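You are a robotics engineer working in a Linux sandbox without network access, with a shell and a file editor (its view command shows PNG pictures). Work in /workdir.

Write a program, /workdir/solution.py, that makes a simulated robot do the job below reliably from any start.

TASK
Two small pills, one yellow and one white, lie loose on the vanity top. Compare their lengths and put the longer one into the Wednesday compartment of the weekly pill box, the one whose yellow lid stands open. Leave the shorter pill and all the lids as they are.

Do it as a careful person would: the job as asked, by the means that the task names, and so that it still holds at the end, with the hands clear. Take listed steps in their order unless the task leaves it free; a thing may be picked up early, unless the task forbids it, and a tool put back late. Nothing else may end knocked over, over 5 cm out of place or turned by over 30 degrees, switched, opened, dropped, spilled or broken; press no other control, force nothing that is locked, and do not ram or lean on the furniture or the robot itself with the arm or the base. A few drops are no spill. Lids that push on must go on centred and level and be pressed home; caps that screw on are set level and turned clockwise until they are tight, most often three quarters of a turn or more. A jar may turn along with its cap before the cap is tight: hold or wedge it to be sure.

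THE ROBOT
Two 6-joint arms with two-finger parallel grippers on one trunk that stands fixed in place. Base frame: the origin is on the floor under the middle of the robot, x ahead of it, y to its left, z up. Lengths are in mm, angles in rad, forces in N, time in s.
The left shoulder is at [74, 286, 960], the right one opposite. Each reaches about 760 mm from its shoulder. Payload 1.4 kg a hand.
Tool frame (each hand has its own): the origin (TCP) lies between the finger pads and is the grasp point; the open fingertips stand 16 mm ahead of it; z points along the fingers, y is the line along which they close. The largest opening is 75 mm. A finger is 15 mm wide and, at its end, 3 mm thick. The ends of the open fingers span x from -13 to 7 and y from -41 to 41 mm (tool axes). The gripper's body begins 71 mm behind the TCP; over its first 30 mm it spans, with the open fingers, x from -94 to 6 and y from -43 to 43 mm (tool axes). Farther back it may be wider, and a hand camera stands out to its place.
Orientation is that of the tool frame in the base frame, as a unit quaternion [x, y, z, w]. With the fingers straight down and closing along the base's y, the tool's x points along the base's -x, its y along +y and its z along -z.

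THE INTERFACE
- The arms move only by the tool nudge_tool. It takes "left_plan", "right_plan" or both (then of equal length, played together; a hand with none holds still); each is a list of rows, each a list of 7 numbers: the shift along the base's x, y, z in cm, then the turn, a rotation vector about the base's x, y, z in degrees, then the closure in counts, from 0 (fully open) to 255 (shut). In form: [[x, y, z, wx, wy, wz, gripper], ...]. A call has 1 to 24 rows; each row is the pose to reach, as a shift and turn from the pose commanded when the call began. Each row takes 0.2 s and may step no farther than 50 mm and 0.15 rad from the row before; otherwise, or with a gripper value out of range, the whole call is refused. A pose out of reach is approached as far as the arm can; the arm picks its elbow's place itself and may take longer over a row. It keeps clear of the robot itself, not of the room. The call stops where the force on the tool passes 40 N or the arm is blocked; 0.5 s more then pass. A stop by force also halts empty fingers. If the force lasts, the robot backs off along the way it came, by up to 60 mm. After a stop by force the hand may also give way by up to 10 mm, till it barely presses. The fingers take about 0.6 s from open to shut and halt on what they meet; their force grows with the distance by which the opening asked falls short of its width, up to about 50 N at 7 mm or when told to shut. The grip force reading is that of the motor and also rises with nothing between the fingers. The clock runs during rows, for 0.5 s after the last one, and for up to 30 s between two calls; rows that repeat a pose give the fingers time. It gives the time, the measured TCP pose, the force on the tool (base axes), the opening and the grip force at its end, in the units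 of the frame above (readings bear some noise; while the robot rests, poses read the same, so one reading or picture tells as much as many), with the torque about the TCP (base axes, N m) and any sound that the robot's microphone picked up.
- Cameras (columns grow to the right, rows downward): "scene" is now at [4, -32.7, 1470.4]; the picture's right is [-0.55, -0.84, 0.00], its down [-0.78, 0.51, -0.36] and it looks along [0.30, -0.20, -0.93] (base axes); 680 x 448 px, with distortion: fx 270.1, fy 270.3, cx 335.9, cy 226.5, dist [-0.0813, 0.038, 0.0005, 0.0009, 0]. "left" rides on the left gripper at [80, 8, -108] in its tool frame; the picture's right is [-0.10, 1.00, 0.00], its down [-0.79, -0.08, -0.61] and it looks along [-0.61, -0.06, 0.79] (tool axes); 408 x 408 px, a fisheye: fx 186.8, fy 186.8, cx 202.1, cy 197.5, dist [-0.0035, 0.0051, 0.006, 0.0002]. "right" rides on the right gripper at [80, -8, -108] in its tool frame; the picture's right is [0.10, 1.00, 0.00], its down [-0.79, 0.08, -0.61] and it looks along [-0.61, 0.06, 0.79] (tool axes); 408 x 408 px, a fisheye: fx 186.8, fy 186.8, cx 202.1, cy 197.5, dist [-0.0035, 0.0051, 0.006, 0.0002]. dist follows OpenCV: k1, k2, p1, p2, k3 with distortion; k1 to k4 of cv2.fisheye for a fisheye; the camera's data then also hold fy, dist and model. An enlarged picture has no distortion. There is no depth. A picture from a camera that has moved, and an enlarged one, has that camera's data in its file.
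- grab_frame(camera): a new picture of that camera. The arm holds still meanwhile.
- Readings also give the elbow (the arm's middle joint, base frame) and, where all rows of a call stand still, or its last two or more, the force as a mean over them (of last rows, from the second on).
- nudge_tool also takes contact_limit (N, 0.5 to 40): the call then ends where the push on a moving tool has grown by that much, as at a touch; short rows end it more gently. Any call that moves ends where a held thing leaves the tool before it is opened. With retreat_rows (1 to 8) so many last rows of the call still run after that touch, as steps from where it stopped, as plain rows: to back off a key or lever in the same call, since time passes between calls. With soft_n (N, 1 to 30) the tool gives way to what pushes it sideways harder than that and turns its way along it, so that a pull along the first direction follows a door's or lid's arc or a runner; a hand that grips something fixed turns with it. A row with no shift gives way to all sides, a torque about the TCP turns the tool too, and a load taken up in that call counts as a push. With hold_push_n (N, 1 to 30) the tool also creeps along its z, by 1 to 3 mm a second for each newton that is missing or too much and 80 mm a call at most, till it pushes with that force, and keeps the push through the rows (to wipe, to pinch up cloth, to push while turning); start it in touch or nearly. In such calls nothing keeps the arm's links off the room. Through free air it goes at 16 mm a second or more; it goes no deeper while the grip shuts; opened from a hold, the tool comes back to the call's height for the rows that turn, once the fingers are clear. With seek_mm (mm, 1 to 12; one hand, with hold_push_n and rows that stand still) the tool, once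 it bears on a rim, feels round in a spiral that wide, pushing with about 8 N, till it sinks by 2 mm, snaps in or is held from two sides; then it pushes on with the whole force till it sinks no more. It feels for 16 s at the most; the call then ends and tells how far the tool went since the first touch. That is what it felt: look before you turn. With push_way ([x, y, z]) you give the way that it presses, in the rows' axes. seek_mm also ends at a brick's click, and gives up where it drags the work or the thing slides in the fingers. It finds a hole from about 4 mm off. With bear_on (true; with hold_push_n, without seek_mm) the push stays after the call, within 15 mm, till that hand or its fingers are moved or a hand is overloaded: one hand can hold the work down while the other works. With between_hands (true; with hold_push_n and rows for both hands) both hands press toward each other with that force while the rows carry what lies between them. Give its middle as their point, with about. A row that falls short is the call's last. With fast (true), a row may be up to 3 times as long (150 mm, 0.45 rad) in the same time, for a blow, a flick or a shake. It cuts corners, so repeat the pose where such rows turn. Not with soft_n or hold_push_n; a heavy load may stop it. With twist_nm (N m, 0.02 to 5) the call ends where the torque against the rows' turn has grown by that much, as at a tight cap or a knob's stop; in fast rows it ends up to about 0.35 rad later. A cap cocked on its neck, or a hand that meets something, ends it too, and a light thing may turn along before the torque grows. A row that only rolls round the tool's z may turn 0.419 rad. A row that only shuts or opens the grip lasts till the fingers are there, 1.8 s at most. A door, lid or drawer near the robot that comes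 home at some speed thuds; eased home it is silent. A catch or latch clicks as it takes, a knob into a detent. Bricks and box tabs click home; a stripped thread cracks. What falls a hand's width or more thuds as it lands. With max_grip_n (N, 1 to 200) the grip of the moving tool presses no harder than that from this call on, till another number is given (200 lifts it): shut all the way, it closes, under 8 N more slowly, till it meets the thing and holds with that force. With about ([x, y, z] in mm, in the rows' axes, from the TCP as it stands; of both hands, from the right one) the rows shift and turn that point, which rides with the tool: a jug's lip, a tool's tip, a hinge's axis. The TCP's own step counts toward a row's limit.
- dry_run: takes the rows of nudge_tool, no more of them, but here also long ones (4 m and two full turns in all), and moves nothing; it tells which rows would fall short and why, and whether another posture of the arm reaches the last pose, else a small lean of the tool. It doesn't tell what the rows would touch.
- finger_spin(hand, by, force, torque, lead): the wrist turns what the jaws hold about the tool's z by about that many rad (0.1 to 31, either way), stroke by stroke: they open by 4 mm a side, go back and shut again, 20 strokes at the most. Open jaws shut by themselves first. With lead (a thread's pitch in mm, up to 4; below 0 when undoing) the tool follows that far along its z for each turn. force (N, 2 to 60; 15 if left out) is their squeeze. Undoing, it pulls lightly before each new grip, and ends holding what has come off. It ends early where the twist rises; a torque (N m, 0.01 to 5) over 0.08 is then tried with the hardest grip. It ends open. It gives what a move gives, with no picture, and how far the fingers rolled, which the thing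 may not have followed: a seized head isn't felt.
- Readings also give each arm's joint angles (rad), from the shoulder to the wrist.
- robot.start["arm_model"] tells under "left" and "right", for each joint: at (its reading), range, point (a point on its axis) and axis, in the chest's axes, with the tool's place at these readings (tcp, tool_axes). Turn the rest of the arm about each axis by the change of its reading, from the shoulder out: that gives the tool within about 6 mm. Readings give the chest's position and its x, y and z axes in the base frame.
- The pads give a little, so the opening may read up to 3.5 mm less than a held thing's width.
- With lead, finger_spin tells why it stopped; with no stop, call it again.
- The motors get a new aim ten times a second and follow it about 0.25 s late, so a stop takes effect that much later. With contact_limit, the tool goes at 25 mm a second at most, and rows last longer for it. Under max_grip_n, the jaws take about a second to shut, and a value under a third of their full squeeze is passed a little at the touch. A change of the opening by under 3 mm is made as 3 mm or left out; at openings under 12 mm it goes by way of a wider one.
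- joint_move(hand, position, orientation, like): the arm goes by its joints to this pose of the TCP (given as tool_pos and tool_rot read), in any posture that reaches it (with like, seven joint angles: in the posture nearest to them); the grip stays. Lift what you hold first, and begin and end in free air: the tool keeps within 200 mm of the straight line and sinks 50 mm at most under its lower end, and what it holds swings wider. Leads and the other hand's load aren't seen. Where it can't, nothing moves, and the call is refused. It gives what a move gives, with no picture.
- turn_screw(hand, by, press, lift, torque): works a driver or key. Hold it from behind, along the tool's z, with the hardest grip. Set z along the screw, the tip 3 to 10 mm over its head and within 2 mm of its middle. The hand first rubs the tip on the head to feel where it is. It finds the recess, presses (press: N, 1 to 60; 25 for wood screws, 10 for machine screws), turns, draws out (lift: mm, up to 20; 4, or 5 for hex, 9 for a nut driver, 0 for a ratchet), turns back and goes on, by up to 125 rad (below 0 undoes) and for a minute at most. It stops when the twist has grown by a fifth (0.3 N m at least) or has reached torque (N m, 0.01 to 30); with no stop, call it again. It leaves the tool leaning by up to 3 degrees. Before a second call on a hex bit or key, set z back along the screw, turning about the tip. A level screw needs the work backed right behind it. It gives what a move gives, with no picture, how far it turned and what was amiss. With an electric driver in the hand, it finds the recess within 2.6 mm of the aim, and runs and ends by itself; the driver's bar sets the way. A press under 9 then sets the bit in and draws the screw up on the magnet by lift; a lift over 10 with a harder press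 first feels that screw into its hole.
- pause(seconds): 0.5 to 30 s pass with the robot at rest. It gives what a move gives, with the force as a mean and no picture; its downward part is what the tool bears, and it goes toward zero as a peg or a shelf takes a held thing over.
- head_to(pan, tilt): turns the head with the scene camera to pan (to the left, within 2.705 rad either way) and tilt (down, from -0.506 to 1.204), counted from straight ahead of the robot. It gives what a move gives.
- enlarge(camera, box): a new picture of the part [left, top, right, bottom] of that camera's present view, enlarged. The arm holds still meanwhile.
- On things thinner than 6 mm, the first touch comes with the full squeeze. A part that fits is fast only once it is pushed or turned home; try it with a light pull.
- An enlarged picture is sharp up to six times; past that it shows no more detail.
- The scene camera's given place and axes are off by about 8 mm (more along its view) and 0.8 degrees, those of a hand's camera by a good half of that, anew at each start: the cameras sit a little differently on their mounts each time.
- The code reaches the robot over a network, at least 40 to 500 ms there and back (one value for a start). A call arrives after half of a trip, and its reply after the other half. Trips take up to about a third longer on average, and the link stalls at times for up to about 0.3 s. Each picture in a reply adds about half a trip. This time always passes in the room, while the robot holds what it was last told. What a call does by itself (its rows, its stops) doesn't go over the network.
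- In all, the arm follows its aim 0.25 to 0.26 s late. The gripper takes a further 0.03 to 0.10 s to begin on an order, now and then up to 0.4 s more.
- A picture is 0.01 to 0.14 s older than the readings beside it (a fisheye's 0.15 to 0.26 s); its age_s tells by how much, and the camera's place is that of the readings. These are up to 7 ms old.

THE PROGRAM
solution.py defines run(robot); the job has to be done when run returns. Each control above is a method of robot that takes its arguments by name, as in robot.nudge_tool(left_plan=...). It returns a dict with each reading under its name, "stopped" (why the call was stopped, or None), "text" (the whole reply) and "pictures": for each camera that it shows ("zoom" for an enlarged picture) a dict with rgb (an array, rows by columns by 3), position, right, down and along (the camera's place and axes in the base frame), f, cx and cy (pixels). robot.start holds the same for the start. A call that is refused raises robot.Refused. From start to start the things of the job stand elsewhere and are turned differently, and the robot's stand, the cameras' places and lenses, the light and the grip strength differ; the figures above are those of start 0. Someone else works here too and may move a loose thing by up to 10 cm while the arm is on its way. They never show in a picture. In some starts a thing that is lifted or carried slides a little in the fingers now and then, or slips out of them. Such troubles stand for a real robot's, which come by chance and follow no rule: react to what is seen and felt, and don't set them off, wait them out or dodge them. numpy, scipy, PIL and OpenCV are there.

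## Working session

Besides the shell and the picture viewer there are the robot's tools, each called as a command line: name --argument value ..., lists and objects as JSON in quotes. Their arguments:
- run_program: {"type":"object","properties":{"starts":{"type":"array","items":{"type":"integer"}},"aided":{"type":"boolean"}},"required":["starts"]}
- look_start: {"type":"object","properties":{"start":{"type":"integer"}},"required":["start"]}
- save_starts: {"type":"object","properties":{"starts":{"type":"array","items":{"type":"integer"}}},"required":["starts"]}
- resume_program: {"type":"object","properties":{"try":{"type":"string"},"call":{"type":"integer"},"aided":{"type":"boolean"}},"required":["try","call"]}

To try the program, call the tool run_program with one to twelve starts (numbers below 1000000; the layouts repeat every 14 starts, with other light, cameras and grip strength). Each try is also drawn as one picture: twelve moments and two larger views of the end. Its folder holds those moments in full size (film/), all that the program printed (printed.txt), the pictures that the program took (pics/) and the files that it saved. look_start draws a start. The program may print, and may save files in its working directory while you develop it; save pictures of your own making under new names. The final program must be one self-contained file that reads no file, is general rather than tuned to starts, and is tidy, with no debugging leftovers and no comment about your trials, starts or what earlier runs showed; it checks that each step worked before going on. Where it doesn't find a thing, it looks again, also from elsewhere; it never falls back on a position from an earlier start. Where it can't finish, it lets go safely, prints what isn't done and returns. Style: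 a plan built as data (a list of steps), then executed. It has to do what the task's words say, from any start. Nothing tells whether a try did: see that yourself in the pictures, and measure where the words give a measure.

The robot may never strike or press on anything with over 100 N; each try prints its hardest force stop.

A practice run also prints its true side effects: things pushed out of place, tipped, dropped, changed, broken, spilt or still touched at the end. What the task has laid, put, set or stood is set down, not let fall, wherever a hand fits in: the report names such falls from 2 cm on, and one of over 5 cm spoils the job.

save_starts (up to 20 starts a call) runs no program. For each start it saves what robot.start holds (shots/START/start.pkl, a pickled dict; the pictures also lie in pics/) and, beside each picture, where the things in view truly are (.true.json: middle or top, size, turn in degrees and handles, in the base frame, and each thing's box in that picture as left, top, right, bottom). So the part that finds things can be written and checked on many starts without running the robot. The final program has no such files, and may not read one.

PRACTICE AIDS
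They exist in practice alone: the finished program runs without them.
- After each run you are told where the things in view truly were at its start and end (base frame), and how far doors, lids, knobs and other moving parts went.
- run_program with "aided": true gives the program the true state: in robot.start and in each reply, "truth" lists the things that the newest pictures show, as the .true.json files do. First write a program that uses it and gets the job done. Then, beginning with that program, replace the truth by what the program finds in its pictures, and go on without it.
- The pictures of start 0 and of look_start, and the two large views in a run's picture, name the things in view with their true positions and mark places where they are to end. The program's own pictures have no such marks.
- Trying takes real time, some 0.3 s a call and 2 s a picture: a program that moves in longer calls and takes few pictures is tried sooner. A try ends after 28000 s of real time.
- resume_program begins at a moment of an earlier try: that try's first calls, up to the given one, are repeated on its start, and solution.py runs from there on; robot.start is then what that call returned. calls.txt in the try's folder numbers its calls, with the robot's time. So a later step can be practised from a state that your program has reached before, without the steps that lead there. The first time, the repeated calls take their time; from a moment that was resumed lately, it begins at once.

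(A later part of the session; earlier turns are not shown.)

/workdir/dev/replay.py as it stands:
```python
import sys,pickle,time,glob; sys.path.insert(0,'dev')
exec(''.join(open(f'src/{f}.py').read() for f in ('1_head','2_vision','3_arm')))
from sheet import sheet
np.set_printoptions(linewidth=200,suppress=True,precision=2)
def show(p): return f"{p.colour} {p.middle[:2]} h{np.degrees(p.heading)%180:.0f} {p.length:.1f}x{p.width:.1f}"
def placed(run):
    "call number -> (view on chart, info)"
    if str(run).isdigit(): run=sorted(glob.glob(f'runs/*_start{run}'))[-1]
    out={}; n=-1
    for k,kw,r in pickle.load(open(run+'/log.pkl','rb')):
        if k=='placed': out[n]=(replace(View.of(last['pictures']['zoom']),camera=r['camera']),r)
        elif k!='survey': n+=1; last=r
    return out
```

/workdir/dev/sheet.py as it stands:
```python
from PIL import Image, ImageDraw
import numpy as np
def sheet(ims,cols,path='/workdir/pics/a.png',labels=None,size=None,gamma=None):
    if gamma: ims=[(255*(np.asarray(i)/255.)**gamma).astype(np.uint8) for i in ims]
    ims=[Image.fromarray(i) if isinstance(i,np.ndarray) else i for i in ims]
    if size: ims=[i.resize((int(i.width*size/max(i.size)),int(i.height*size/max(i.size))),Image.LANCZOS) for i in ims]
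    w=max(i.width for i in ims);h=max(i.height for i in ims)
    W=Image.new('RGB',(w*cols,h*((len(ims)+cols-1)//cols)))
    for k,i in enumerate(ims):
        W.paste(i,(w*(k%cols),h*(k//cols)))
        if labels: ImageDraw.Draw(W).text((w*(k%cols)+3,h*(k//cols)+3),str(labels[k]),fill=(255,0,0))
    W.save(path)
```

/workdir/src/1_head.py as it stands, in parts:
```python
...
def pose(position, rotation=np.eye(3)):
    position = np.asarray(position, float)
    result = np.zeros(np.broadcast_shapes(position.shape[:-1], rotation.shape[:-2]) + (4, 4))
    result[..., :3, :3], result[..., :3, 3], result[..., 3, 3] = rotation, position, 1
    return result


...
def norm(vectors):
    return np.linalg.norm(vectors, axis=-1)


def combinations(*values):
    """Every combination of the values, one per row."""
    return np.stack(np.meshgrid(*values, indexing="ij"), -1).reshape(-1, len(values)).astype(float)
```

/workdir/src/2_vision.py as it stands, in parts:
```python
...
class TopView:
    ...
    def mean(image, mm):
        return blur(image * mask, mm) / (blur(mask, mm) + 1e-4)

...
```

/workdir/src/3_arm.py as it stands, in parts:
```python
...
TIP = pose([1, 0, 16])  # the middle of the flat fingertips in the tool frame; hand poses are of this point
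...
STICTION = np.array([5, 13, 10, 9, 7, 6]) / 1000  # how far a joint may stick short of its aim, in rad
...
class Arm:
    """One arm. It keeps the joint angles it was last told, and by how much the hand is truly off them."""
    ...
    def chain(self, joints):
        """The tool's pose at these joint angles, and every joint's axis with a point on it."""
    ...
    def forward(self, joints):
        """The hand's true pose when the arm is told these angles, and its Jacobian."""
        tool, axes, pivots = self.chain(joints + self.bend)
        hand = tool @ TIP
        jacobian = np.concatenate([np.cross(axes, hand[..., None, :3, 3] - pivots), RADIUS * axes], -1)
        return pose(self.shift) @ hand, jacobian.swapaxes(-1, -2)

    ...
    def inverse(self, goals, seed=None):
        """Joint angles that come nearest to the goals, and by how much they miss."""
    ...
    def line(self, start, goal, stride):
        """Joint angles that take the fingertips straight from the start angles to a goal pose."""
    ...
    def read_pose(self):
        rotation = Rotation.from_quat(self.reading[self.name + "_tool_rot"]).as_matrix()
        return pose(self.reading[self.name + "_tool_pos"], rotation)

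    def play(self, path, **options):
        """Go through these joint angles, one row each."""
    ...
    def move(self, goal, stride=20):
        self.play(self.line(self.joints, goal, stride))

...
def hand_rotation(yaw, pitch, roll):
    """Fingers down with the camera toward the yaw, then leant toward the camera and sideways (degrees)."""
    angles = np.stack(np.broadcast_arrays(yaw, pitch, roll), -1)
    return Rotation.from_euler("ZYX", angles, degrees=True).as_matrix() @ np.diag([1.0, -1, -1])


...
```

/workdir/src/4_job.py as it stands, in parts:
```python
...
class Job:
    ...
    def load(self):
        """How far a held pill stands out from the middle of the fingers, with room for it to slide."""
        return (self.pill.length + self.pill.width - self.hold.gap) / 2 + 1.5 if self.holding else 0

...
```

View /workdir/pics/a.png

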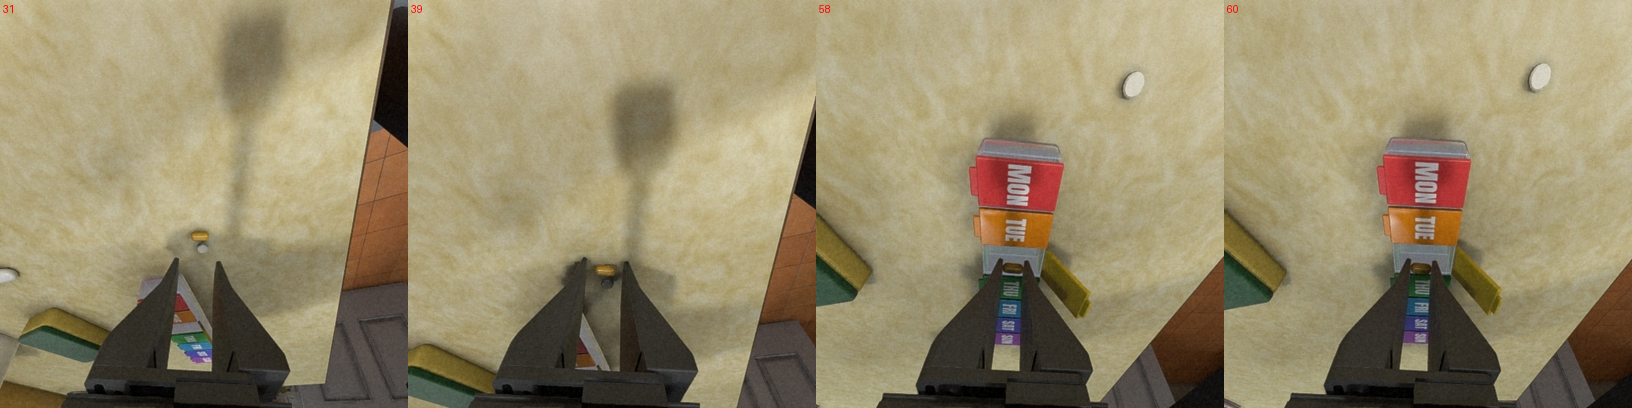

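```bash
cd /workdir && cat > dev/track.py <<'E'
import sys; sys.path.insert(0,'dev')
from replay import *
class Rb: pass
def track(run):
    if str(run).isdigit(): run=sorted(glob.glob(f'runs/*_start{run}'))[-1]
    log=pickle.load(open(run+'/log.pkl','rb')); rb=Rb(); rb.start=log[0][2]
    arms={h:Arm(rb,h) for h in('left','right')}
    cmd={h:a.chain(a.home)[0] for h,a in arms.items()}; q={h:a.home for h,a in arms.items()}
    n=0; out=[]
    for k,kw,r in log[1:]:
        if k=='placed': out[-1]['true']=r['true']; continue
        if k=='survey': continue
        n+=1
        if k=='nudge_tool':
            h='left' if 'left_plan' in kw else 'right'; a=arms[h]; row=np.array(kw[h+'_plan'][-1])
            cmd[h]=pose(cmd[h][:3,3]+row[:3]*10,Rotation.from_rotvec(np.radians(row[3:6])).as_matrix()@cmd[h][:3,:3])
            rq=np.array(r[h+'_joint angles'])[a.used]
            q[h]=a.inverse(cmd[h]@TIP,rq)[0]; a.reading=r
            out.append(dict(n=n,h=h,rows=len(kw[h+'_plan']),cmd=cmd[h]@TIP,read=a.read_pose()@TIP,q=q[h],rq=rq,true=None,r=r,kw=kw))
    return out
if __name__=='__main__':
    np.set_printoptions(precision=1)
    T=track(sys.argv[1]); lo,hi=int(sys.argv[2]),int(sys.argv[3]); last=None
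    for e in T:
        if lo<=e['n']<=hi:
            print(e['n'],e['rows'],'dq',np.round((e['q']-last['q'])*1000).astype(int),'lag',np.round((e['rq']-e['q'])*1000).astype(int),'read-cmd',(e['read']-e['cmd'])[:3,3],'true-read','' if e['true'] is None else (e['true']-e['read'])[:3,3])
        last=e
E
python dev/track.py 31 30 91; python dev/track.py 33 143 163
```

```text
30 4 dq [  -4   11  109 -135    8   42] lag [ 3 -9 -5  8 -6 -7] read-cmd [0.1 2.3 5.1] true-read 
31 7 dq [ -6  38  34 -58  -8   7] lag [  4 -11  -2   5   3  -2] read-cmd [1.  1.  5.1] true-read 
32 24 dq [  6 -16  12 -11   8  -7] lag [-1 -2 -2  4  1  2] read-cmd [ 0.5 -0.6  1.2] true-read [  8.6 -12.1  -0.8]
34 3 dq [  0   8  13 -36  28 181] lag [  0 -10   8   0  -3  -8] read-cmd [-1.  -0.1  2.2] true-read 
35 24 dq [  6 -16  12 -11   8  -7] lag [-1  1  1  1  0  1] read-cmd [-0.6 -0.7 -1. ] true-read [  8.7 -11.3  -1.5]
37 6 dq [ -7   7  48 -77  -1  31] lag [  1  -2   7   0   1 -11] read-cmd [-1.4 -0.6 -0.8] true-read 
38 24 dq [  6  16 -12  11   8  -7] lag [ 0  4 -4 -2  2  1] read-cmd [ 1.1  0.4 -0.5] true-read [  8.7 -11.8  -1.7]
40 24 dq [-1 -2  5  0 -1 11] lag [2 2 7 0 1 0] read-cmd [-2.3 -0.1 -2.3] true-read [  8.7 -11.5  -1.4]
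42 2 dq [ -8 -15   5 -14  -6  15] lag [ 7 16  0  5  6  0] read-cmd [-4.2  0.4 -6.7] true-read 
43 24 dq [  6  16 -12  11   8  -7] lag [ 1  0  4 -2  1  0] read-cmd [-0.3  0.1 -0.3] true-read [  9.  -12.   -1.3]
45 2 dq [ -2 -12  14  -7 -10  -5] lag [-1 10  0  2  1 -2] read-cmd [-1.3 -1.2 -4. ] true-read 
46 24 dq [  6  16 -12  11   8  -7] lag [ 0  4  0  5 -1  0] read-cmd [-2.  -0.3 -2.1] true-read [  8.6 -11.4  -1.4]
48 24 dq [-2 -4  0 -4  2 -2] lag [ 1  4  0  2  2 -1] read-cmd [-0.5 -0.5 -1.5] true-read [  8.8 -11.6  -1.5]
50 24 dq [ 0 -1  3  1 -4  5] lag [1 1 4 1 1 2] read-cmd [-1.7 -0.3 -1.6] true-read [  8.8 -11.4  -1.6]
52 5 dq [ -7   6  34 -60  -4  20] lag [ 2 -1  4  0  0 -7] read-cmd [-1.   0.2 -0.5] true-read 
53 24 dq [  6  16 -12  11   8  -7] lag [ 0  1 -4 -1 -1 -2] read-cmd [1.3 0.1 0.5] true-read [  9.1 -11.8  -1.5]
55 4 dq [ -2 -32  -1  28  -4  11] lag [-3 18 -4  4  3 -6] read-cmd [-1.2 -2.1 -6.2] true-read 
56 24 dq [  6  16 -12  11   8  -7] lag [ 0  4 -3  1  0 -1] read-cmd [ 0.4  0.  -1.1] true-read [  9.1 -12.1  -1.4]
58 4 dq [ -7   1  28 -46 -12   3] lag [ 1  6 -2 -2  0 -4] read-cmd [ 0.1  0.7 -2.2] true-read 
59 24 dq [  6  16 -12  11   8  -7] lag [ 2 -3  0  2 -1  1] read-cmd [-0.1  0.4  1. ] true-read [  8.8 -10.9  -1.2]
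61 4 dq [0 0 0 0 0 0] lag [ 0 -3  1  2 -1 -1] read-cmd [-0.   0.3  1.1] true-read 
62 5 dq [-10 -38 -13  36  -7   8] lag [ 4 14  1  2  4 -4] read-cmd [-3.6 -0.4 -7. ] true-read 
63 24 dq [  6  16 -12  11   8  -7] lag [-2  1 -1  1  0 -2] read-cmd [-0.3 -0.9 -0.1] true-read 
65 7 dq [ -30   87 -155   88   58  258] lag [  6 -16  12  -6  -2  -7] read-cmd [-1.4  2.7  3.4] true-read 
66 2 dq [ -1 -26 -47  73   0  -1] lag [  6   9  15 -11  -3  -5] read-cmd [-3.6  0.7 -7.7] true-read 
67 20 dq [ -81  259 -460  258  168  742] lag [  3 -15  18 -12  -8  -5] read-cmd [-0.9  3.   3.1] true-read 
68 24 dq [0 0 0 0 0 0] lag [-1  4 -8  7  1 -2] read-cmd [ 0.2 -0.3  0.9] true-read [ 10.9 -11.2  -1.4]
70 3 dq [  0  38 -23   5   0  27] lag [  0 -13   5   2   4  -9] read-cmd [ 0.2 -0.5  4.6] true-read 
71 24 dq [  6 -16  12 -11   8  -7] lag [-1  9 -7  5 -1  3] read-cmd [-0.2  0.6 -2.3] true-read [ 10.8 -10.3  -1.3]
73 2 dq [-10   6  -6   9  -8   3] lag [ 2  1  7 -6  1 -3] read-cmd [-0.5  1.1 -1.8] true-read 
74 24 dq [  6 -16  12 -11   8  -7] lag [ 0  6 -3  7 -1 -2] read-cmd [-1.4 -1.1 -2.1] true-read [ 11.1 -12.1  -1.2]
76 2 dq [  0  23 -24  13  -9  11] lag [ -2 -17   4   1   4  -4] read-cmd [ 1.9 -2.   7. ] true-read 
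77 24 dq [  6 -16  12 -11   8  -7] lag [-1  2 -7  5  1  1] read-cmd [ 0.4 -0.3  0.3] true-read [ 11.1 -11.7  -1.2]
79 2 dq [ -8  17  -5  11 -10   6] lag [  4 -14   9  -6   3  -7] read-cmd [1.2 1.4 4.7] true-read 
80 24 dq [  6 -16  12 -11   8  -7] lag [-1  3 -7  8  1  0] read-cmd [-0.4 -0.4 -0. ] true-read [ 11.4 -11.2  -1.5]
82 6 dq [ -6  22  42 -53  -6   7] lag [  4 -13   0   2   3  -4] read-cmd [1.5 1.8 6.8] true-read 
83 24 dq [  6 -16  12 -11   8  -7] lag [-1  0 16 -6 -1 -2] read-cmd [-2.8 -1.3 -4.2] true-read [ 11.4 -12.4  -1. ]
85 2 dq [ -3  19 -33  21  -7   9] lag [ -1 -11   3  -5   4  -3] read-cmd [ 2.2 -0.3  5.1] true-read 
86 24 dq [  6 -16  12 -11   8  -7] lag [ 0 -3 -4  5 -1  3] read-cmd [0.2 0.4 1.5] true-read [ 11.3 -11.2  -0.9]
88 3 dq [-11  18   7   2 -13   3] lag [  0 -12   5  -4   2  -5] read-cmd [0.9 0.5 4.7] true-read 
89 24 dq [  6 -16  12 -11   8  -7] lag [-2 -5 12 -7 -2 -4] read-cmd [-1.1 -0.7 -0.6] true-read [ 11.  -11.8  -0.8]
91 4 dq [0 0 0 0 0 0] lag [-2 -3 -2  2 -2 -4] read-cmd [ 0.9 -0.1  2.5] true-read 
143 17 dq [ 115 -119  214   77 -260 -828] lag [ -4  13   4 -13   8   5] read-cmd [ 2.2 -2.2 -7.4] true-read 
144 2 dq [ -6  16  12 -13  -8  -7] lag [  2 -13  15  -8   7   5] read-cmd [-0.2 -0.3  2.5] true-read 
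145 24 dq [  6 -16  12 -11   8   7] lag [ 1  3 -8  4  3  0] read-cmd [0.5 0.5 1.1] true-read [ 3.  -9.6 -2.1]
147 3 dq [ -8  -4  52 -42 -11  -4] lag [ 4 -6  6 -4  1  2] read-cmd [-0.8  1.3  1.7] true-read 
148 24 dq [  6 -16  12 -11   8   7] lag [-1  4  1 -6  1  1] read-cmd [ 0.9  0.  -2.3] true-read [ 3.2 -9.7 -2.3]
150 2 dq [ -4  11 -18  20  -7  -6] lag [ 3 -7  5 -6  8  5] read-cmd [0.7 0.7 2. ] true-read 
151 24 dq [  6 -16  12 -11   8   7] lag [-1  2  4 -1  2  0] read-cmd [-0.5 -0.9 -1.4] true-read [ 2.7 -9.2 -2.4]
153 24 dq [-1  2 -1 -7  1  0] lag [ 0 -1 12 -9 -1 -2] read-cmd [-1.3  0.1 -2.6] true-read [ 2.8 -9.7 -2.4]
155 5 dq [ -7  28  15 -26  -6  -6] lag [  2 -18  16  -9   5   6] read-cmd [-0.   0.9  5.1] true-read 
156 24 dq [  6 -16  12 -11   8   7] lag [ 1 -1 -5  7  4  2] read-cmd [-0.1 -0.3  1.7] true-read [  3.2 -10.   -2.1]
158 2 dq [ -5  14  10  -8 -13 -12] lag [  3 -16  17 -17   5   4] read-cmd [1.  1.2 3.5] true-read 
159 24 dq [  6 -16  12 -11   8   7] lag [ 0  7  5 -4  4  3] read-cmd [-0.7 -0.9 -4.1] true-read [ 2.9 -9.8 -2.7]
161 3 dq [ -7   2 -11  14  -9 -10] lag [  4  -2  14 -13   6   6] read-cmd [-0.9  0.5 -2.5] true-read 
162 24 dq [  6 -16  12 -11   8   7] lag [ 3  5  2 -3  1  4] read-cmd [-1.   0.7 -2.4] true-read [ 2.7 -9.6 -2.5]
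```

```bash
cd /workdir && cat > dev/x_fric.py <<'E'

import pickle
np.set_printoptions(linewidth=200,suppress=True,precision=1)
def run(robot):
    out=[]
    arm=Arm(robot,'right')
    off=np.zeros(6)
    def reached():
        return arm.inverse(arm.read_pose()@TIP,arm.joints)[0]
    P=[pose([546,-169,890],hand_rotation(170,20,0)),pose([380,-80,890],hand_rotation(130,0,0))]
    rng=np.random.default_rng(0)
    for pi,p in enumerate(P):
        arm.move(p); q0=arm.joints.copy()
        if pi==0:
          for d in list(np.arange(0,31,3))+list(np.arange(30,-31,-3))+list(np.arange(-30,1,3)):
            arm.play([q0+d/1000*np.array([1,-1,1,-1,1,1])]); out.append(('ramp',pi,d,arm.joints-q0,reached()-q0))
        b=STICTION.copy()
        for k in range(10):
            g=pose(rng.uniform(-1,1,3)*[3,3,3]+[0,0,12*(k%3==0)])@p
            t=arm.inverse(g,arm.joints)[0]
            for it in range(5):
                q=reached(); err=t-q; mv=abs(err)>0.0008
                u=np.where(mv,t+np.sign(err)*b,q+np.clip(arm.joints-q,-0.6*b,0.6*b))
                arm.play(arm.joints+np.outer([.5,.85,1],u-arm.joints))
                q2=reached(); lag=(u-q2)*np.sign(err); moved=(q2-q)*np.sign(err)>0.001
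                b=np.where(mv,np.where(moved,np.clip(lag,0.002,0.03),np.minimum(np.maximum(lag,b),0.03)),b)
                e=(arm.read_pose()@TIP-g)[:3,3]
                out.append(('ctl',pi,k,it,err,t-q2,b.copy(),e))
                if norm(e)<0.5: break
    pickle.dump(out,open('out.pkl','wb'))
E
cat src/1_head.py src/2_vision.py src/3_arm.py dev/x_fric.py > solution.py
```

```text
(no output)
```

run_program --starts '[31]' --aided true

```text
start 31: the program ran to its end; ended at 196 s after 142 calls; force stops 0; side effects: none; picture: runs/018_start31/film.png
truly, at the start (base frame, mm): Wednesday well top [536.0, -164.0, 802.0], turned -99.0 degrees; Sunday lid middle [520.0, -266.0, 824.0], turned to -0.0 degrees (shut 0.0, open 125.0); Saturday lid middle [523.0, -241.0, 824.0], turned to -0.0 degrees (shut 0.0, open 125.0); Friday lid middle [527.0, -215.0, 824.0], turned to -0.0 degrees (shut 0.0, open 125.0); Thursday lid middle [531.0, -189.0, 824.0], turned to -0.0 degrees (shut 0.0, open 125.0); pill box middle [532.0, -190.0, 811.0], turned -99.0 degrees; Tuesday lid middle [539.0, -138.0, 824.0], turned to -0.0 degrees (shut 0.0, open 125.0); Wednesday lid middle [568.0, -169.0, 842.0], turned to 120.0 degrees (shut 0.0, open 125.0); Monday lid middle [543.0, -112.0, 824.0], turned to -0.0 degrees (shut 0.0, open 125.0); nail brush middle [678.0, -304.0, 817.0], turned -85.0 degrees
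truly, at the end (base frame, mm): fish oil capsule middle [464.0, -136.0, 803.0], turned 57.0 degrees; Wednesday well top [536.0, -164.0, 802.0], turned -99.0 degrees; Thursday lid middle [531.0, -189.0, 824.0], turned to -0.0 degrees (shut 0.0, open 125.0); pill box middle [532.0, -190.0, 811.0], turned -99.0 degrees; Friday lid middle [527.0, -215.0, 824.0], turned to -0.0 degrees (shut 0.0, open 125.0); Saturday lid middle [523.0, -241.0, 824.0], turned to -0.0 degrees (shut 0.0, open 125.0); Sunday lid middle [520.0, -266.0, 824.0], turned to -0.0 degrees (shut 0.0, open 125.0); sponge middle [690.0, -54.0, 816.0]; nail brush middle [678.0, -304.0, 817.0], turned -85.0 degrees; grooming drawer middle [595.0, 101.0, 650.0], slid to 0.0 (shut 0.0, open 380.0); dental drawer middle [572.0, -389.0, 650.0], slid to 0.0 (shut 0.0, open 380.0)
truly, parts that move: Sunday lid turns from 0 (shut) to 125 (open) degrees: -0 at the start, -0 to -0 on the way, -0 at the end; Saturday lid turns from 0 (shut) to 125 (open) degrees: -0 at the start, -0 to -0 on the way, -0 at the end; Friday lid turns from 0 (shut) to 125 (open) degrees: -0 at the start, -0 to -0 on the way, -0 at the end; Thursday lid turns from 0 (shut) to 125 (open) degrees: -0 at the start, -0 to -0 on the way, -0 at the end; Tuesday lid turns from 0 (shut) to 125 (open) degrees: -0 at the start, -0 to -0 on the way, -0 at the end; Wednesday lid turns from 0 (shut) to 125 (open) degrees: 120 at the start, 120 to 120 on the way, 120 at the end; Monday lid turns from 0 (shut) to 125 (open) degrees: -0 at the start, -0 to -0 on the way, -0 at the end; dental drawer slides from 0 (shut) to 380 (open) mm: 0 at the start, 0 to 0 on the way, 0 at the end
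```

```bash
cd /workdir && python - <<'E'
import pickle,numpy as np
np.set_printoptions(linewidth=200,suppress=True,precision=1)
o=pickle.load(open('runs/018_start31/out.pkl','rb'))
for e in o:
    if e[0]=='ramp': print(e[2],e[4]*1000*np.array([1,-1,1,-1,1,1]))
for e in o:
    if e[0]=='ctl' and e[2]<6: print(e[1:4],np.round(e[4]*1000).astype(int),'->',np.round(e[5]*1000).astype(int),'b',np.round(e[6]*1000).astype(int),e[7])
E
```

```text
0 [ -4.1   5.8 -12.6 -13.3  -2.   -3.8]
3 [ -3.    7.8  -9.5 -12.4  -1.6  -2.7]
6 [  1.6   5.5 -10.7  -8.5   3.2   1. ]
9 [ 3.6  6.6 -9.5 -7.8  1.6  1.2]
12 [ 7.7  5.3 10.7  8.6  8.7 10.6]
15 [ 8.3  7.5 11.9  8.3  6.8  9.5]
18 [12.6 14.2 32.3 26.3 12.  12.6]
21 [14.4 13.7 32.6 27.5 10.7 14.5]
24 [17.3 12.5 29.4 23.2 11.  17.6]
27 [23.5 15.5 33.1 31.9 23.5 25.3]
30 [26.5 16.3 32.5 30.2 24.1 26.1]
30 [26.5 16.3 32.5 30.2 24.1 26.1]
27 [24.4 15.3 30.4 29.2 23.8 26.1]
24 [23.3 15.7 30.6 29.3 23.4 25.1]
21 [20.3 16.7 35.7 26.8 18.1 25.5]
18 [20.6 16.6 34.1 24.7 20.1 25.6]
15 [15.5 18.8 22.3 20.4 12.2 14.9]
12 [15.3 17.3 19.2 18.9 12.1 14.7]
9 [13.2 14.4  6.4  4.5 11.7 12.8]
6 [11.3 13.2  4.7  4.3 11.1 11. ]
3 [ 9.2 12.8  3.5  3.  12.6 10.7]
0 [ 2.3 10.2 -0.8 -2.8  0.9 10.1]
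-3 [ 1.2  6.4 -7.  -4.8  0.9 -1.1]
-6 [-1.2  5.8 -0.  -1.8  0.8 -1.3]
-9 [ -3.1   0.7  -8.6 -16.5  -4.2  -3.7]
-12 [ -7.6  -0.1  -9.3 -16.5  -3.5  -6.4]
-15 [ -9.5   0.7  -7.6 -13.5  -3.4  -8.4]
-18 [-13.6  -2.5  -8.1 -14.8 -15.3 -14.4]
-21 [-15.7  -8.6 -16.3 -18.8 -16.7 -16.3]
-24 [-16.8  -7.6 -14.2 -18.2 -15.1 -17.6]
-27 [-22.6 -22.3 -33.3 -33.5 -20.1 -17.8]
-30 [-24.4 -22.2 -33.7 -31.7 -20.3 -21.8]
-30 [-24.4 -21.6 -31.8 -30.4 -20.3 -21.8]
-27 [-24.  -22.3 -33.3 -33.1 -20.8 -21.2]
-24 [-23.1 -24.5 -40.1 -36.  -19.9 -20.6]
-21 [-19.2 -26.1 -31.3 -24.  -18.4 -19. ]
-18 [-19.  -23.6 -27.7 -21.1 -17.7 -19. ]
-15 [-18.7 -25.  -21.9 -20.4 -18.1 -20.5]
-12 [-17.8 -24.4 -14.2 -13.3 -17.8 -19.6]
-9 [-13.4 -18.1   2.7   0.7 -15.1 -15.6]
-6 [-11.  -17.7   4.1   1.4 -14.4 -13.3]
-3 [ -7.4 -18.4   2.2  -0.2  -8.1  -4.5]
0 [ -4.2 -18.1   2.1   0.4  -5.   -3.9]
(0, 0, 0) [  1 -14 -46  40   4   1] -> [ 0 -5 11 -8 -1  1] b [ 5 18  2  2  6  7] [ 0.3 -0.   0.3]
(0, 1, 0) [  8 -21  66 -45   2  10] -> [-1  4  1  1 -1 -5] b [ 4 14  3  2  5  3] [0.8 0.6 2.5]
(0, 1, 1) [-1  4  1  1 -1 -5] -> [-1 -2  4 -1  4  2] b [ 4 13  8  2  2  2] [0.3 1.5 0.4]
(0, 1, 2) [-1 -2  4 -1  4  2] -> [ 4  0 -3 -5  2  0] b [ 2 13  5  7  4  2] [-1.6 -2.  -1.2]
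(0, 1, 3) [ 4  0 -3 -5  2  0] -> [ 1 -1 12  0 -1  1] b [ 3 13  2  7  3  2] [2.9 0.2 3. ]
(0, 1, 4) [ 1 -1 12  0 -1  1] -> [-1  2 -6  9  0 -1] b [ 3 11  2  7  2  2] [ 0.6  0.8 -0.5]
(0, 2, 0) [ -4  20 -28  13  -1  -4] -> [ 1  4 -3 -1  0 -1] b [ 2 15  5  6  2  3] [-0.6 -0.6  1.2]
(0, 2, 1) [ 1  4 -3 -1  0 -1] -> [-2 -5  2  1  1  4] b [ 2 10  2  5  2  2] [ 0.1  1.1 -1.4]
(0, 2, 2) [-2 -5  2  1  1  4] -> [ 0 -6  2  6 -5  1] b [ 2 16  4  5  2  3] [ 1.9 -0.5 -1.8]
(0, 2, 3) [ 0 -6  2  6 -5  1] -> [-1 -2 -2  1 -3  1] b [ 2 18  2  6  5  4] [-0.4 -0.1 -1.4]
(0, 2, 4) [-1 -2 -2  1 -3  1] -> [ 0  0  0 -4  0  1] b [ 2 18  2  6  5  4] [-1.1 -0.2 -0.1]
(0, 3, 0) [ -1  14 -60  41   0   1] -> [ 1 -1 -8  3  2 -6] b [ 2 17 11  9  5  2] [-1.1 -0.2 -2.6]
(0, 3, 1) [ 1 -1 -8  3  2 -6] -> [  0  -4  10 -13   0  -5] b [ 2 17  2  2  5  7] [-1.  -0.1  0.7]
(0, 3, 2) [  0  -4  10 -13   0  -5] -> [ 0  1 -1  1 -1  4] b [ 2 17  2  2  5  3] [-0.  -0.6 -0.1]
(0, 3, 3) [ 0  1 -1  1 -1  4] -> [-2 -1  1  2 -1  0] b [ 2 17  2  2  5  3] [ 0.5  0.8 -0.2]
(0, 3, 4) [-2 -1  1  2 -1  0] -> [-1  6 -6  2 -1  1] b [ 3 11  2  4  5  3] [-0.6  0.2  1.2]
(0, 4, 0) [-10  -7  47 -40  -3  -8] -> [-2  0 -7  9 -2 -6] b [ 5 11  2  2  7  9] [ 0.3  1.  -1.9]
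(0, 4, 1) [-2  0 -7  9 -2 -6] -> [ 2 -1 -5  3  3  5] b [ 3 11  7  5  4  4] [-0.5 -0.8 -1.9]
(0, 4, 2) [ 2 -1 -5  3  3  5] -> [-3 -1  6 -7 -6 -1] b [ 2 12  2  2  2  3] [-0.6  0.5  1. ]
(0, 4, 3) [-3 -1  6 -7 -6 -1] -> [ 1  2 -8  8 -1 -2] b [ 2 10  2  2  3  5] [ 0.2 -0.3 -0.9]
(0, 4, 4) [ 1  2 -8  8 -1 -2] -> [ 1  2 -7  3  0  4] b [ 2 12  9  5  3  2] [-0.7 -0.8 -1. ]
(0, 5, 0) [ 13 -12  22 -10   4  16] -> [  2   0 -13   9  -1   4] b [ 4 12  2  2  2  6] [-0.8 -1.8 -3.5]
(0, 5, 1) [  2   0 -13   9  -1   4] -> [ -3   0 -14   9  -3  -1] b [ 2 12 16 11  5  5] [-1.5  0.6 -3.7]
(0, 5, 2) [ -3   0 -14   9  -3  -1] -> [ 2  1 -1  1  1  5] b [ 2 12 16 11  3  2] [ 0.1 -0.8  0.2]
(0, 5, 3) [ 2  1 -1  1  1  5] -> [2 0 6 0 3 3] b [ 4 11 11 11  7  5] [1.5 0.1 1.5]
(0, 5, 4) [2 0 6 0 3 3] -> [-1 -3 -6 -5 -4 -4] b [ 2 11  4 11  3  2] [-3.  -0.7 -3.5]
(1, 0, 0) [  2 -17 -30  42  -4   6] -> [-4  1 -2 -5  1 -6] b [ 2 12 12  4  6  2] [-2.2  0.7 -0. ]
(1, 0, 1) [-4  1 -2 -5  1 -6] -> [ 1  0  4  0 -2 -3] b [ 2 12  8  4  4  5] [1.5 0.1 0.8]
(1, 0, 2) [ 1  0  4  0 -2 -3] -> [-2 -1  0 -1 -1  2] b [ 2 12  8  4  5  3] [-0.5  0.3 -0.4]
(1, 0, 3) [-2 -1  0 -1 -1  2] -> [ 1  0 -4  3  2  0] b [ 2 12  8  4  4  3] [-0.3 -0.3 -0.9]
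(1, 0, 4) [ 1  0 -4  3  2  0] -> [ 0 -1  4 -4 -1 -1] b [ 2 12  4  2  3  3] [ 0.1 -0.1  0.5]
(1, 1, 0) [  1   8  34 -44  -1   0] -> [-1  3  3 -6  0 -2] b [ 2 14  7  8  3  3] [-0.5  0.2  1.7]
(1, 1, 1) [-1  3  3 -6  0 -2] -> [ 2 -4  0 -2  1 -1] b [ 2 10  7  9  3  4] [-0.3 -0.7 -1.4]
(1, 1, 2) [ 2 -4  0 -2  1 -1] -> [ 1 -1 -1  6  1  6] b [ 3 12  7  3  3  2] [ 1.1  0.4 -0.7]
(1, 1, 3) [ 1 -1 -1  6  1  6] -> [ 1  4 -4 -2 -1  0] b [3 8 7 2 2 2] [-0.9 -1.   0.4]
(1, 1, 4) [ 1  4 -4 -2 -1  0] -> [-1  3 -4  2  1  1] b [ 3 11 11  2  2  2] [-0.6  0.2  0.2]
(1, 2, 0) [  6  -1 -13  16   1   8] -> [ 3 -2  7 -4  1  4] b [ 6 11  4  2  3  6] [ 1.3 -0.3  1.3]
(1, 2, 1) [ 3 -2  7 -4  1  4] -> [-3  0  4 -1 -2 -2] b [ 2 11  8  3  2  5] [0.5 1.3 1.1]
(1, 2, 2) [-3  0  4 -1 -2 -2] -> [-1  0 -5  2 -2 -2] b [ 3 11  3  3  4  7] [-0.9 -0.6 -1.3]
(1, 2, 3) [-1  0 -5  2 -2 -2] -> [-2  1 -6  0 -2  4] b [ 3 11  9  2  6  3] [-2.  -0.8 -1.3]
(1, 2, 4) [-2  1 -6  0 -2  4] -> [ 3  0  0 -1  4  0] b [ 2 11  9  2  2  3] [-0.  -0.2  0.2]
(1, 3, 0) [ -1 -11 -16  27   4  -4] -> [-1 -1  0  3  1  1] b [ 2 12  9  5  3  2] [ 0.3  0.7 -0.5]
(1, 3, 1) [-1 -1  0  3  1  1] -> [-3  0  4 -4  0  1] b [ 2 12  9  2  3  3] [-0.5  0.8  1.1]
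(1, 3, 2) [-3  0  4 -4  0  1] -> [-1  1 -3 -2 -1 -2] b [ 3 12  6  4  3  2] [-1.3 -0.5 -0.3]
(1, 3, 3) [-1  1 -3 -2 -1 -2] -> [ 3 -4  8 -4  0  2] b [2 8 2 9 3 2] [ 1.4 -0.5  0.6]
(1, 3, 4) [ 3 -4  8 -4  0  2] -> [ 0 -2  3  6  0 -1] b [ 2 10  5  2  3  2] [ 2.1  1.1 -0. ]
(1, 4, 0) [ -5   8  35 -35   0  -5] -> [ 1 -1  7 -5  0  0] b [ 2  9 12  8  3  2] [ 0.8 -0.2  1.2]
(1, 4, 1) [ 1 -1  7 -5  0  0] -> [-1 -1  1  2  0 -2] b [ 2  9 13  6  3  2] [0.7 0.7 0. ]
(1, 4, 2) [-1 -1  1  2  0 -2] -> [ -3  -2 -15  -5  -1   5] b [2 9 2 2 3 2] [-6. -2. -4.]
(1, 4, 3) [ -3  -2 -15  -5  -1   5] -> [ 0  0 -2 -1  0 -1] b [ 2 10  4  3  3  2] [-0.8 -0.2 -0.4]
(1, 4, 4) [ 0  0 -2 -1  0 -1] -> [-1 -2  3 -2  0  1] b [ 2 10  2  5  3  2] [0.2 0.4 0.3]
(1, 5, 0) [-4  2 -8  6  0 -3] -> [-2 -3  5 -9  0 -3] b [5 7 2 2 3 5] [-1.4  0.2  0.3]
(1, 5, 1) [-2 -3  5 -9  0 -3] -> [ 0  1  2  2  1 -1] b [4 6 4 2 3 6] [1.  0.5 0.7]
(1, 5, 2) [ 0  1  2  2  1 -1] -> [ 0 -1 -3  2  2  1] b [4 6 2 4 4 6] [-0.5  0.2 -0.8]
(1, 5, 3) [ 0 -1 -3  2  2  1] -> [-2 -1 -1  0 -2 -7] b [4 6 3 4 2 2] [-0.5  0.1 -0.9]
(1, 5, 4) [-2 -1 -1  0 -2 -7] -> [ 1 -1  2 -4  0 -2] b [4 7 2 4 2 4] [-0.3 -0.3  0.3]
```

```bash
cd /workdir && cat > dev/x_fric.py <<'E'

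import pickle
np.set_printoptions(linewidth=200,suppress=True,precision=1)
SG=combinations(*[(1,-1)]*6)
def qv(arm,q,b): return b*SG[norm((SG*b)@arm.forward(q)[1][:3].T).argmin()]
def shake(arm,path,quiver,sizes,lead,hold=1):
    s=np.r_[np.full(len(path)-1,lead),sizes,0]
    sg=(-1.0)**((np.arange(len(s))[::-1]+hold-1)//hold)
    arm.play(path[np.minimum(np.arange(len(s)),len(path)-1)]+np.outer(s*sg,quiver))
def null(arm,q,b):
    J=arm.forward(q)[1][:3]; best=None
    W=np.diag(b**2); c=[]
    for s in SG:
        v=s*b; v=v-W@J.T@np.linalg.solve(J@W@J.T,J@v); c.append((np.min(abs(v[:5])/b[:5])/np.max(abs(v)/b),v))
    v=max(c,key=lambda e:e[0])[1]
    return v/np.min(abs(v[:4])/b[:4]).clip(0.6,None)
def run(robot):
    out=[]
    arm=Arm(robot,'right')
    P=[pose([546,-169,890],hand_rotation(170,20,0)),pose([380,-80,890],hand_rotation(130,0,0)),pose([470,-40,890],hand_rotation(-120,10,0))]
    B=STICTION; B2=np.array([5,15,16,11,7,6])/1000
    def V(v,g):
        path=arm.line(arm.joints,g,4); n=24-len(path); q=path[-1]
        if v==0: shake(arm,path,qv(arm,q,B),np.linspace(1.8,.2,n),1.6)
        if v==1: shake(arm,path,qv(arm,q,B2),np.linspace(2,.2,n),2)
        if v==2: shake(arm,path,qv(arm,q,B2),np.geomspace(2.2,.2,n),2)
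        if v==3: shake(arm,path,qv(arm,q,B2),np.linspace(1.5,.1,n),1.5,2)
        if v==4: shake(arm,path,null(arm,q,B2),np.linspace(2,.2,n),2)
        if v==5: shake(arm,path,qv(arm,q,B2),np.linspace(3,.3,n),2)
        if v==6: shake(arm,path,qv(arm,q,B2),np.linspace(2,.2,8),2)
    for pi,p in enumerate(P):
        arm.move(p)
        for v in range(7):
          rng=np.random.default_rng(pi)
          for k in range(9):
            g=pose(rng.uniform(-1,1,3)*[3,3,3]+[0,0,12*(k%3==0)])@p
            V(v,g)
            out.append((pi,v,k,(arm.read_pose()@TIP-arm.pose)[:3,3]))
    pickle.dump(out,open('out.pkl','wb'))
E
cat src/1_head.py src/2_vision.py src/3_arm.py dev/x_fric.py > solution.py
cat > dev/x_show.py <<'E'
import pickle,numpy as np,sys,glob
np.set_printoptions(linewidth=200,suppress=True,precision=1)
for run in sorted(glob.glob(f'runs/{sys.argv[1]}_*')):
    o=pickle.load(open(run+'/out.pkl','rb')); print(run)
    for v in sorted({e[1] for e in o}):
        row=[]
        for p in sorted({e[0] for e in o}):
            E=np.array([e[3] for e in o if e[0]==p and e[1]==v]); d=E-E.mean(0)
            row.append('lat %.1f/%.1f z %.1f/%.1f'%(np.sqrt((d[:,:2]**2).sum(1).mean()),np.linalg.norm(d[:,:2],axis=1).max(),d[:,2].std(),abs(d[:,2]).max()))
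        print(v,' | '.join(row))
E
```

```text
(no output)
```

run_program --starts '[31,33]' --aided true

```text
start 31: the program ran to its end; ended at 1015 s after 194 calls; force stops 0; side effects: none; picture: runs/019_start31/film.png
truly, at the start (base frame, mm): Wednesday well top [536.0, -164.0, 802.0], turned -99.0 degrees; Sunday lid middle [520.0, -266.0, 824.0], turned to -0.0 degrees (shut 0.0, open 125.0); Saturday lid middle [523.0, -241.0, 824.0], turned to -0.0 degrees (shut 0.0, open 125.0); Friday lid middle [527.0, -215.0, 824.0], turned to -0.0 degrees (shut 0.0, open 125.0); Thursday lid middle [531.0, -189.0, 824.0], turned to -0.0 degrees (shut 0.0, open 125.0); pill box middle [532.0, -190.0, 811.0], turned -99.0 degrees; Tuesday lid middle [539.0, -138.0, 824.0], turned to -0.0 degrees (shut 0.0, open 125.0); Wednesday lid middle [568.0, -169.0, 842.0], turned to 120.0 degrees (shut 0.0, open 125.0); Monday lid middle [543.0, -112.0, 824.0], turned to -0.0 degrees (shut 0.0, open 125.0); nail brush middle [678.0, -304.0, 817.0], turned -85.0 degrees
truly, at the end (base frame, mm): fish oil capsule middle [464.0, -136.0, 803.0], turned 57.0 degrees; Wednesday well top [536.0, -164.0, 802.0], turned -99.0 degrees; vitamin tablet middle [466.0, -123.0, 802.0], turned -93.0 degrees; Monday lid middle [543.0, -112.0, 824.0], turned to -0.0 degrees (shut 0.0, open 125.0); Tuesday lid middle [539.0, -138.0, 824.0], turned to -0.0 degrees (shut 0.0, open 125.0); Wednesday lid middle [568.0, -169.0, 842.0], turned to 120.0 degrees (shut 0.0, open 125.0); Thursday lid middle [531.0, -189.0, 824.0], turned to -0.0 degrees (shut 0.0, open 125.0); pill box middle [532.0, -190.0, 811.0], turned -99.0 degrees; Friday lid middle [527.0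, -215.0, 824.0], turned to -0.0 degrees (shut 0.0, open 125.0); Saturday lid middle [523.0, -241.0, 824.0], turned to -0.0 degrees (shut 0.0, open 125.0); Sunday lid middle [520.0, -266.0, 824.0], turned to -0.0 degrees (shut 0.0, open 125.0); sponge middle [690.0, -54.0, 816.0]; toothbrush middle [734.0, -181.0, 808.0], turned -11.0 degrees; toothbrush middle [732.0, -221.0, 808.0], turned 2.0 degrees; grooming drawer middle [595.0, 101.0, 650.0], slid to 0.0 (shut 0.0, open 380.0); plastic cup middle [839.0, -71.0, 850.0], turned -93.0 degrees
truly, parts that move: Sunday lid turns from 0 (shut) to 125 (open) degrees: -0 at the start, -0 to -0 on the way, -0 at the end; Saturday lid turns from 0 (shut) to 125 (open) degrees: -0 at the start, -0 to -0 on the way, -0 at the end; Friday lid turns from 0 (shut) to 125 (open) degrees: -0 at the start, -0 to -0 on the way, -0 at the end; Thursday lid turns from 0 (shut) to 125 (open) degrees: -0 at the start, -0 to -0 on the way, -0 at the end; Tuesday lid turns from 0 (shut) to 125 (open) degrees: -0 at the start, -0 to -0 on the way, -0 at the end; Wednesday lid turns from 0 (shut) to 125 (open) degrees: 120 at the start, 120 to 120 on the way, 120 at the end; Monday lid turns from 0 (shut) to 125 (open) degrees: -0 at the start, -0 to -0 on the way, -0 at the end; dental drawer slides from 0 (shut) to 380 (open) mm: 0 at the start, 0 to 0 on the way, 0 at the end

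start 33: the program ran to its end; ended at 980 s after 193 calls; force stops 0; side effects: none; picture: runs/019_start33/film.png
truly, at the start (base frame, mm): Wednesday well top [490.0, -5.0, 802.0], turned 1.0 degrees; Monday lid middle [438.0, -7.0, 824.0], turned to -0.0 degrees (shut 0.0, open 125.0); Wednesday lid middle [489.0, 28.0, 842.0], turned to 120.0 degrees (shut 0.0, open 125.0); Tuesday lid middle [464.0, -6.0, 824.0], turned to -0.0 degrees (shut 0.0, open 125.0); Thursday lid middle [516.0, -5.0, 824.0], turned to -0.0 degrees (shut 0.0, open 125.0); pill box middle [516.0, -4.0, 811.0], turned 1.0 degrees; Friday lid middle [542.0, -4.0, 824.0], turned to -0.0 degrees (shut 0.0, open 125.0); Saturday lid middle [568.0, -4.0, 824.0], turned to -0.0 degrees (shut 0.0, open 125.0); Sunday lid middle [594.0, -3.0, 824.0], turned to -0.0 degrees (shut 0.0, open 125.0)
truly, at the end (base frame, mm): fish oil capsule middle [585.0, -71.0, 803.0], turned -162.0 degrees; Wednesday well top [490.0, -5.0, 802.0], turned 1.0 degrees; Tuesday lid middle [464.0, -6.0, 824.0], turned to -0.0 degrees (shut 0.0, open 125.0); Monday lid middle [438.0, -7.0, 824.0], turned to -0.0 degrees (shut 0.0, open 125.0); Wednesday lid middle [489.0, 28.0, 842.0], turned to 120.0 degrees (shut 0.0, open 125.0); Thursday lid middle [516.0, -5.0, 824.0], turned to -0.0 degrees (shut 0.0, open 125.0); pill box middle [516.0, -4.0, 811.0], turned 1.0 degrees; Friday lid middle [542.0, -4.0, 824.0], turned to -0.0 degrees (shut 0.0, open 125.0); vitamin tablet middle [463.0, -127.0, 802.0], turned -88.0 degrees; Saturday lid middle [568.0, -4.0, 824.0], turned to -0.0 degrees (shut 0.0, open 125.0); Sunday lid middle [594.0, -3.0, 824.0], turned to -0.0 degrees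 (shut 0.0, open 125.0); sponge middle [681.0, -42.0, 816.0]; toothbrush middle [735.0, -165.0, 808.0], turned -6.0 degrees; grooming drawer middle [576.0, 106.0, 650.0], slid to 0.0 (shut 0.0, open 380.0); toothbrush middle [736.0, -205.0, 808.0], turned 7.0 degrees; nail brush middle [688.0, -292.0, 817.0], turned -80.0 degrees
truly, parts that move: Monday lid turns from 0 (shut) to 125 (open) degrees: -0 at the start, -0 to -0 on the way, -0 at the end; Wednesday lid turns from 0 (shut) to 125 (open) degrees: 120 at the start, 120 to 120 on the way, 120 at the end; Tuesday lid turns from 0 (shut) to 125 (open) degrees: -0 at the start, -0 to -0 on the way, -0 at the end; Thursday lid turns from 0 (shut) to 125 (open) degrees: -0 at the start, -0 to -0 on the way, -0 at the end; Friday lid turns from 0 (shut) to 125 (open) degrees: -0 at the start, -0 to -0 on the way, -0 at the end; Saturday lid turns from 0 (shut) to 125 (open) degrees: -0 at the start, -0 to -0 on the way, -0 at the end; Sunday lid turns from 0 (shut) to 125 (open) degrees: -0 at the start, -0 to -0 on the way, -0 at the end; dental drawer slides from 0 (shut) to 380 (open) mm: 0 at the start, 0 to 0 on the way, 0 at the end
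```

```bash
cd /workdir && python dev/x_show.py 019
```

```text
runs/019_start31
0 lat 0.9/1.9 z 3.0/5.8 | lat 0.9/1.4 z 0.7/1.1 | lat 0.8/1.4 z 2.7/5.2
1 lat 0.9/1.6 z 2.1/4.0 | lat 0.9/1.5 z 0.6/1.2 | lat 0.7/1.5 z 2.6/7.0
2 lat 0.8/1.2 z 3.0/6.1 | lat 0.7/1.1 z 0.9/1.5 | lat 0.9/1.5 z 2.9/3.5
3 lat 1.2/2.1 z 2.0/3.6 | lat 1.2/1.9 z 1.1/2.2 | lat 1.0/1.5 z 1.7/3.8
4 lat 0.8/1.5 z 1.4/2.2 | lat 0.9/1.5 z 0.9/1.7 | lat 0.8/1.5 z 2.3/5.3
5 lat 0.7/1.2 z 2.3/3.5 | lat 0.8/1.1 z 0.8/1.8 | lat 1.1/1.7 z 2.5/4.5
6 lat 0.9/1.6 z 1.9/3.5 | lat 1.0/1.5 z 0.6/0.9 | lat 1.1/1.8 z 2.6/4.5
runs/019_start33
0 lat 0.8/1.3 z 1.5/2.4 | lat 0.7/1.1 z 0.7/1.2 | lat 0.8/1.5 z 2.5/4.8
1 lat 0.7/1.0 z 1.3/2.8 | lat 0.8/1.2 z 0.5/0.8 | lat 0.7/1.2 z 1.4/2.4
2 lat 0.8/1.5 z 1.3/2.2 | lat 0.8/1.0 z 0.6/0.9 | lat 0.7/1.2 z 2.2/4.1
3 lat 1.0/1.6 z 1.7/2.6 | lat 0.8/1.3 z 0.8/1.6 | lat 1.0/1.8 z 1.9/3.9
4 lat 0.8/1.4 z 1.8/3.5 | lat 0.7/1.0 z 0.3/0.6 | lat 0.8/1.4 z 1.8/3.2
5 lat 0.8/1.4 z 1.4/2.0 | lat 0.8/1.2 z 0.6/1.4 | lat 0.8/1.1 z 2.0/3.5
6 lat 1.0/1.8 z 1.2/2.8 | lat 0.6/0.9 z 0.7/1.1 | lat 0.8/1.4 z 1.8/3.4
```

```bash
cd /workdir && python - <<'E'
import pickle,numpy as np
np.set_printoptions(linewidth=200,suppress=True,precision=1)
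for s in (31,33):
  o=pickle.load(open(f'runs/019_start{s}/out.pkl','rb'))
  for p in (0,2):
    rng=np.random.default_rng(p); z=np.array([(rng.uniform(-1,1,3)*3+[0,0,12*(k%3==0)])[2] for k in range(9)])
    print(s,p,'dz',np.diff(np.r_[z[-1],z]))
    for v in range(7): print('   ',v,np.array([e[3][2] for e in o if e[0]==p and e[1]==v]))
E
```

```text
31 0 dz [ 6.3 -6.8 -2.2  8.8 -7.6 -1.1  8.9 -8.3  2.1]
    0 [-1.7 -2.8 -1.7  3.8 -5.1  1.1 -0.3 -4.  -6.7]
    1 [-0.3  1.4  1.  -4.5 -2.9 -2.5  1.1  0.3  1.6]
    2 [ 1.1  4.  -1.3  4.2 -1.   0.2  3.  -5.8 -1.7]
    3 [-3.8  0.7  0.7  2.5 -1.1 -2.7  0.   2.6 -0.6]
    4 [-2.1  0.  -3.3 -2.   0.4 -0.3 -2.7 -0.3  0.7]
    5 [-3.4 -1.3  1.1  0.9  1.9 -1.3 -2.7 -3.7  2.9]
    6 [-2.4  0.4  1.6 -2.2 -1.  -0.   3.4  1.1 -2.2]
31 2 dz [ 14.1 -12.5  -2.7  11.3 -10.4   1.6  10.   -9.4  -1.8]
    0 [ 4.1 -2.4  0.8 -1.8  0.2 -5.3  0.1 -4.7 -0.7]
    1 [ 0.4  1.1  0.7 -7.1  1.3  0.1 -1.1  1.1  2.5]
    2 [-2.  -2.7  3.6 -1.9  4.   3.3 -0.7  3.8 -2.5]
    3 [ 4.   1.   2.3  3.9 -1.7  3.3  2.6  0.8  3.3]
    4 [ 7.8  2.7  0.8  2.   1.5  4.5  2.1  2.4 -0.9]
    5 [-0.1  5.3  1.1  0.3  2.7  1.6  1.3  5.4  7.3]
    6 [-4.1 -0.8  4.2  2.5  4.   0.8 -1.  -1.4 -1.3]
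33 0 dz [ 6.3 -6.8 -2.2  8.8 -7.6 -1.1  8.9 -8.3  2.1]
    0 [ 3.2 -0.3 -1.2 -0.7 -0.6  0.6  1.2  2.6  2.1]
    1 [-0.4  2.2 -0.2  1.1 -0.4 -0.6  1.2  0.8 -2.7]
    2 [ 1.3  0.1  0.4 -2.1  2.2 -0.8 -1.1 -0.6  1.3]
    3 [ 1.8 -0.1  1.7 -2.8 -1.1  1.  -2.8 -1.   1.3]
    4 [-0.1 -2.1 -0.3  0.2  0.4 -3.8 -1.5  2.8 -2. ]
    5 [-1.3 -1.6  1.4 -0.5  0.3 -1.3  1.9  1.9 -1.4]
    6 [-0.1  0.1  0.4  0.6 -0.5  0.7  1.9  3.8  1.4]
33 2 dz [ 14.1 -12.5  -2.7  11.3 -10.4   1.6  10.   -9.4  -1.8]
    0 [-1.2 -3.2  4.7  1.9  1.6  0.1  4.7  2.6  2.7]
    1 [ 3.3 -0.3  1.2 -0.8  0.6 -0.3  1.9 -0.5  2.8]
    2 [-1.4  2.7  3.   5.6  1.9  0.7 -0.9 -1.   3.1]
    3 [-3.5  0.2  3.  -0.5 -1.  -0.5  3.   1.1  1.2]
    4 [ 4.5  0.3  2.5  2.5  5.5  1.9 -0.6  1.8  2.6]
    5 [ 2.2  4.7  0.1  1.7  4.7  1.7  0.5  1.7 -1.8]
    6 [3.6 1.5 4.5 1.6 1.9 2.1 3.9 6.2 0.1]
```

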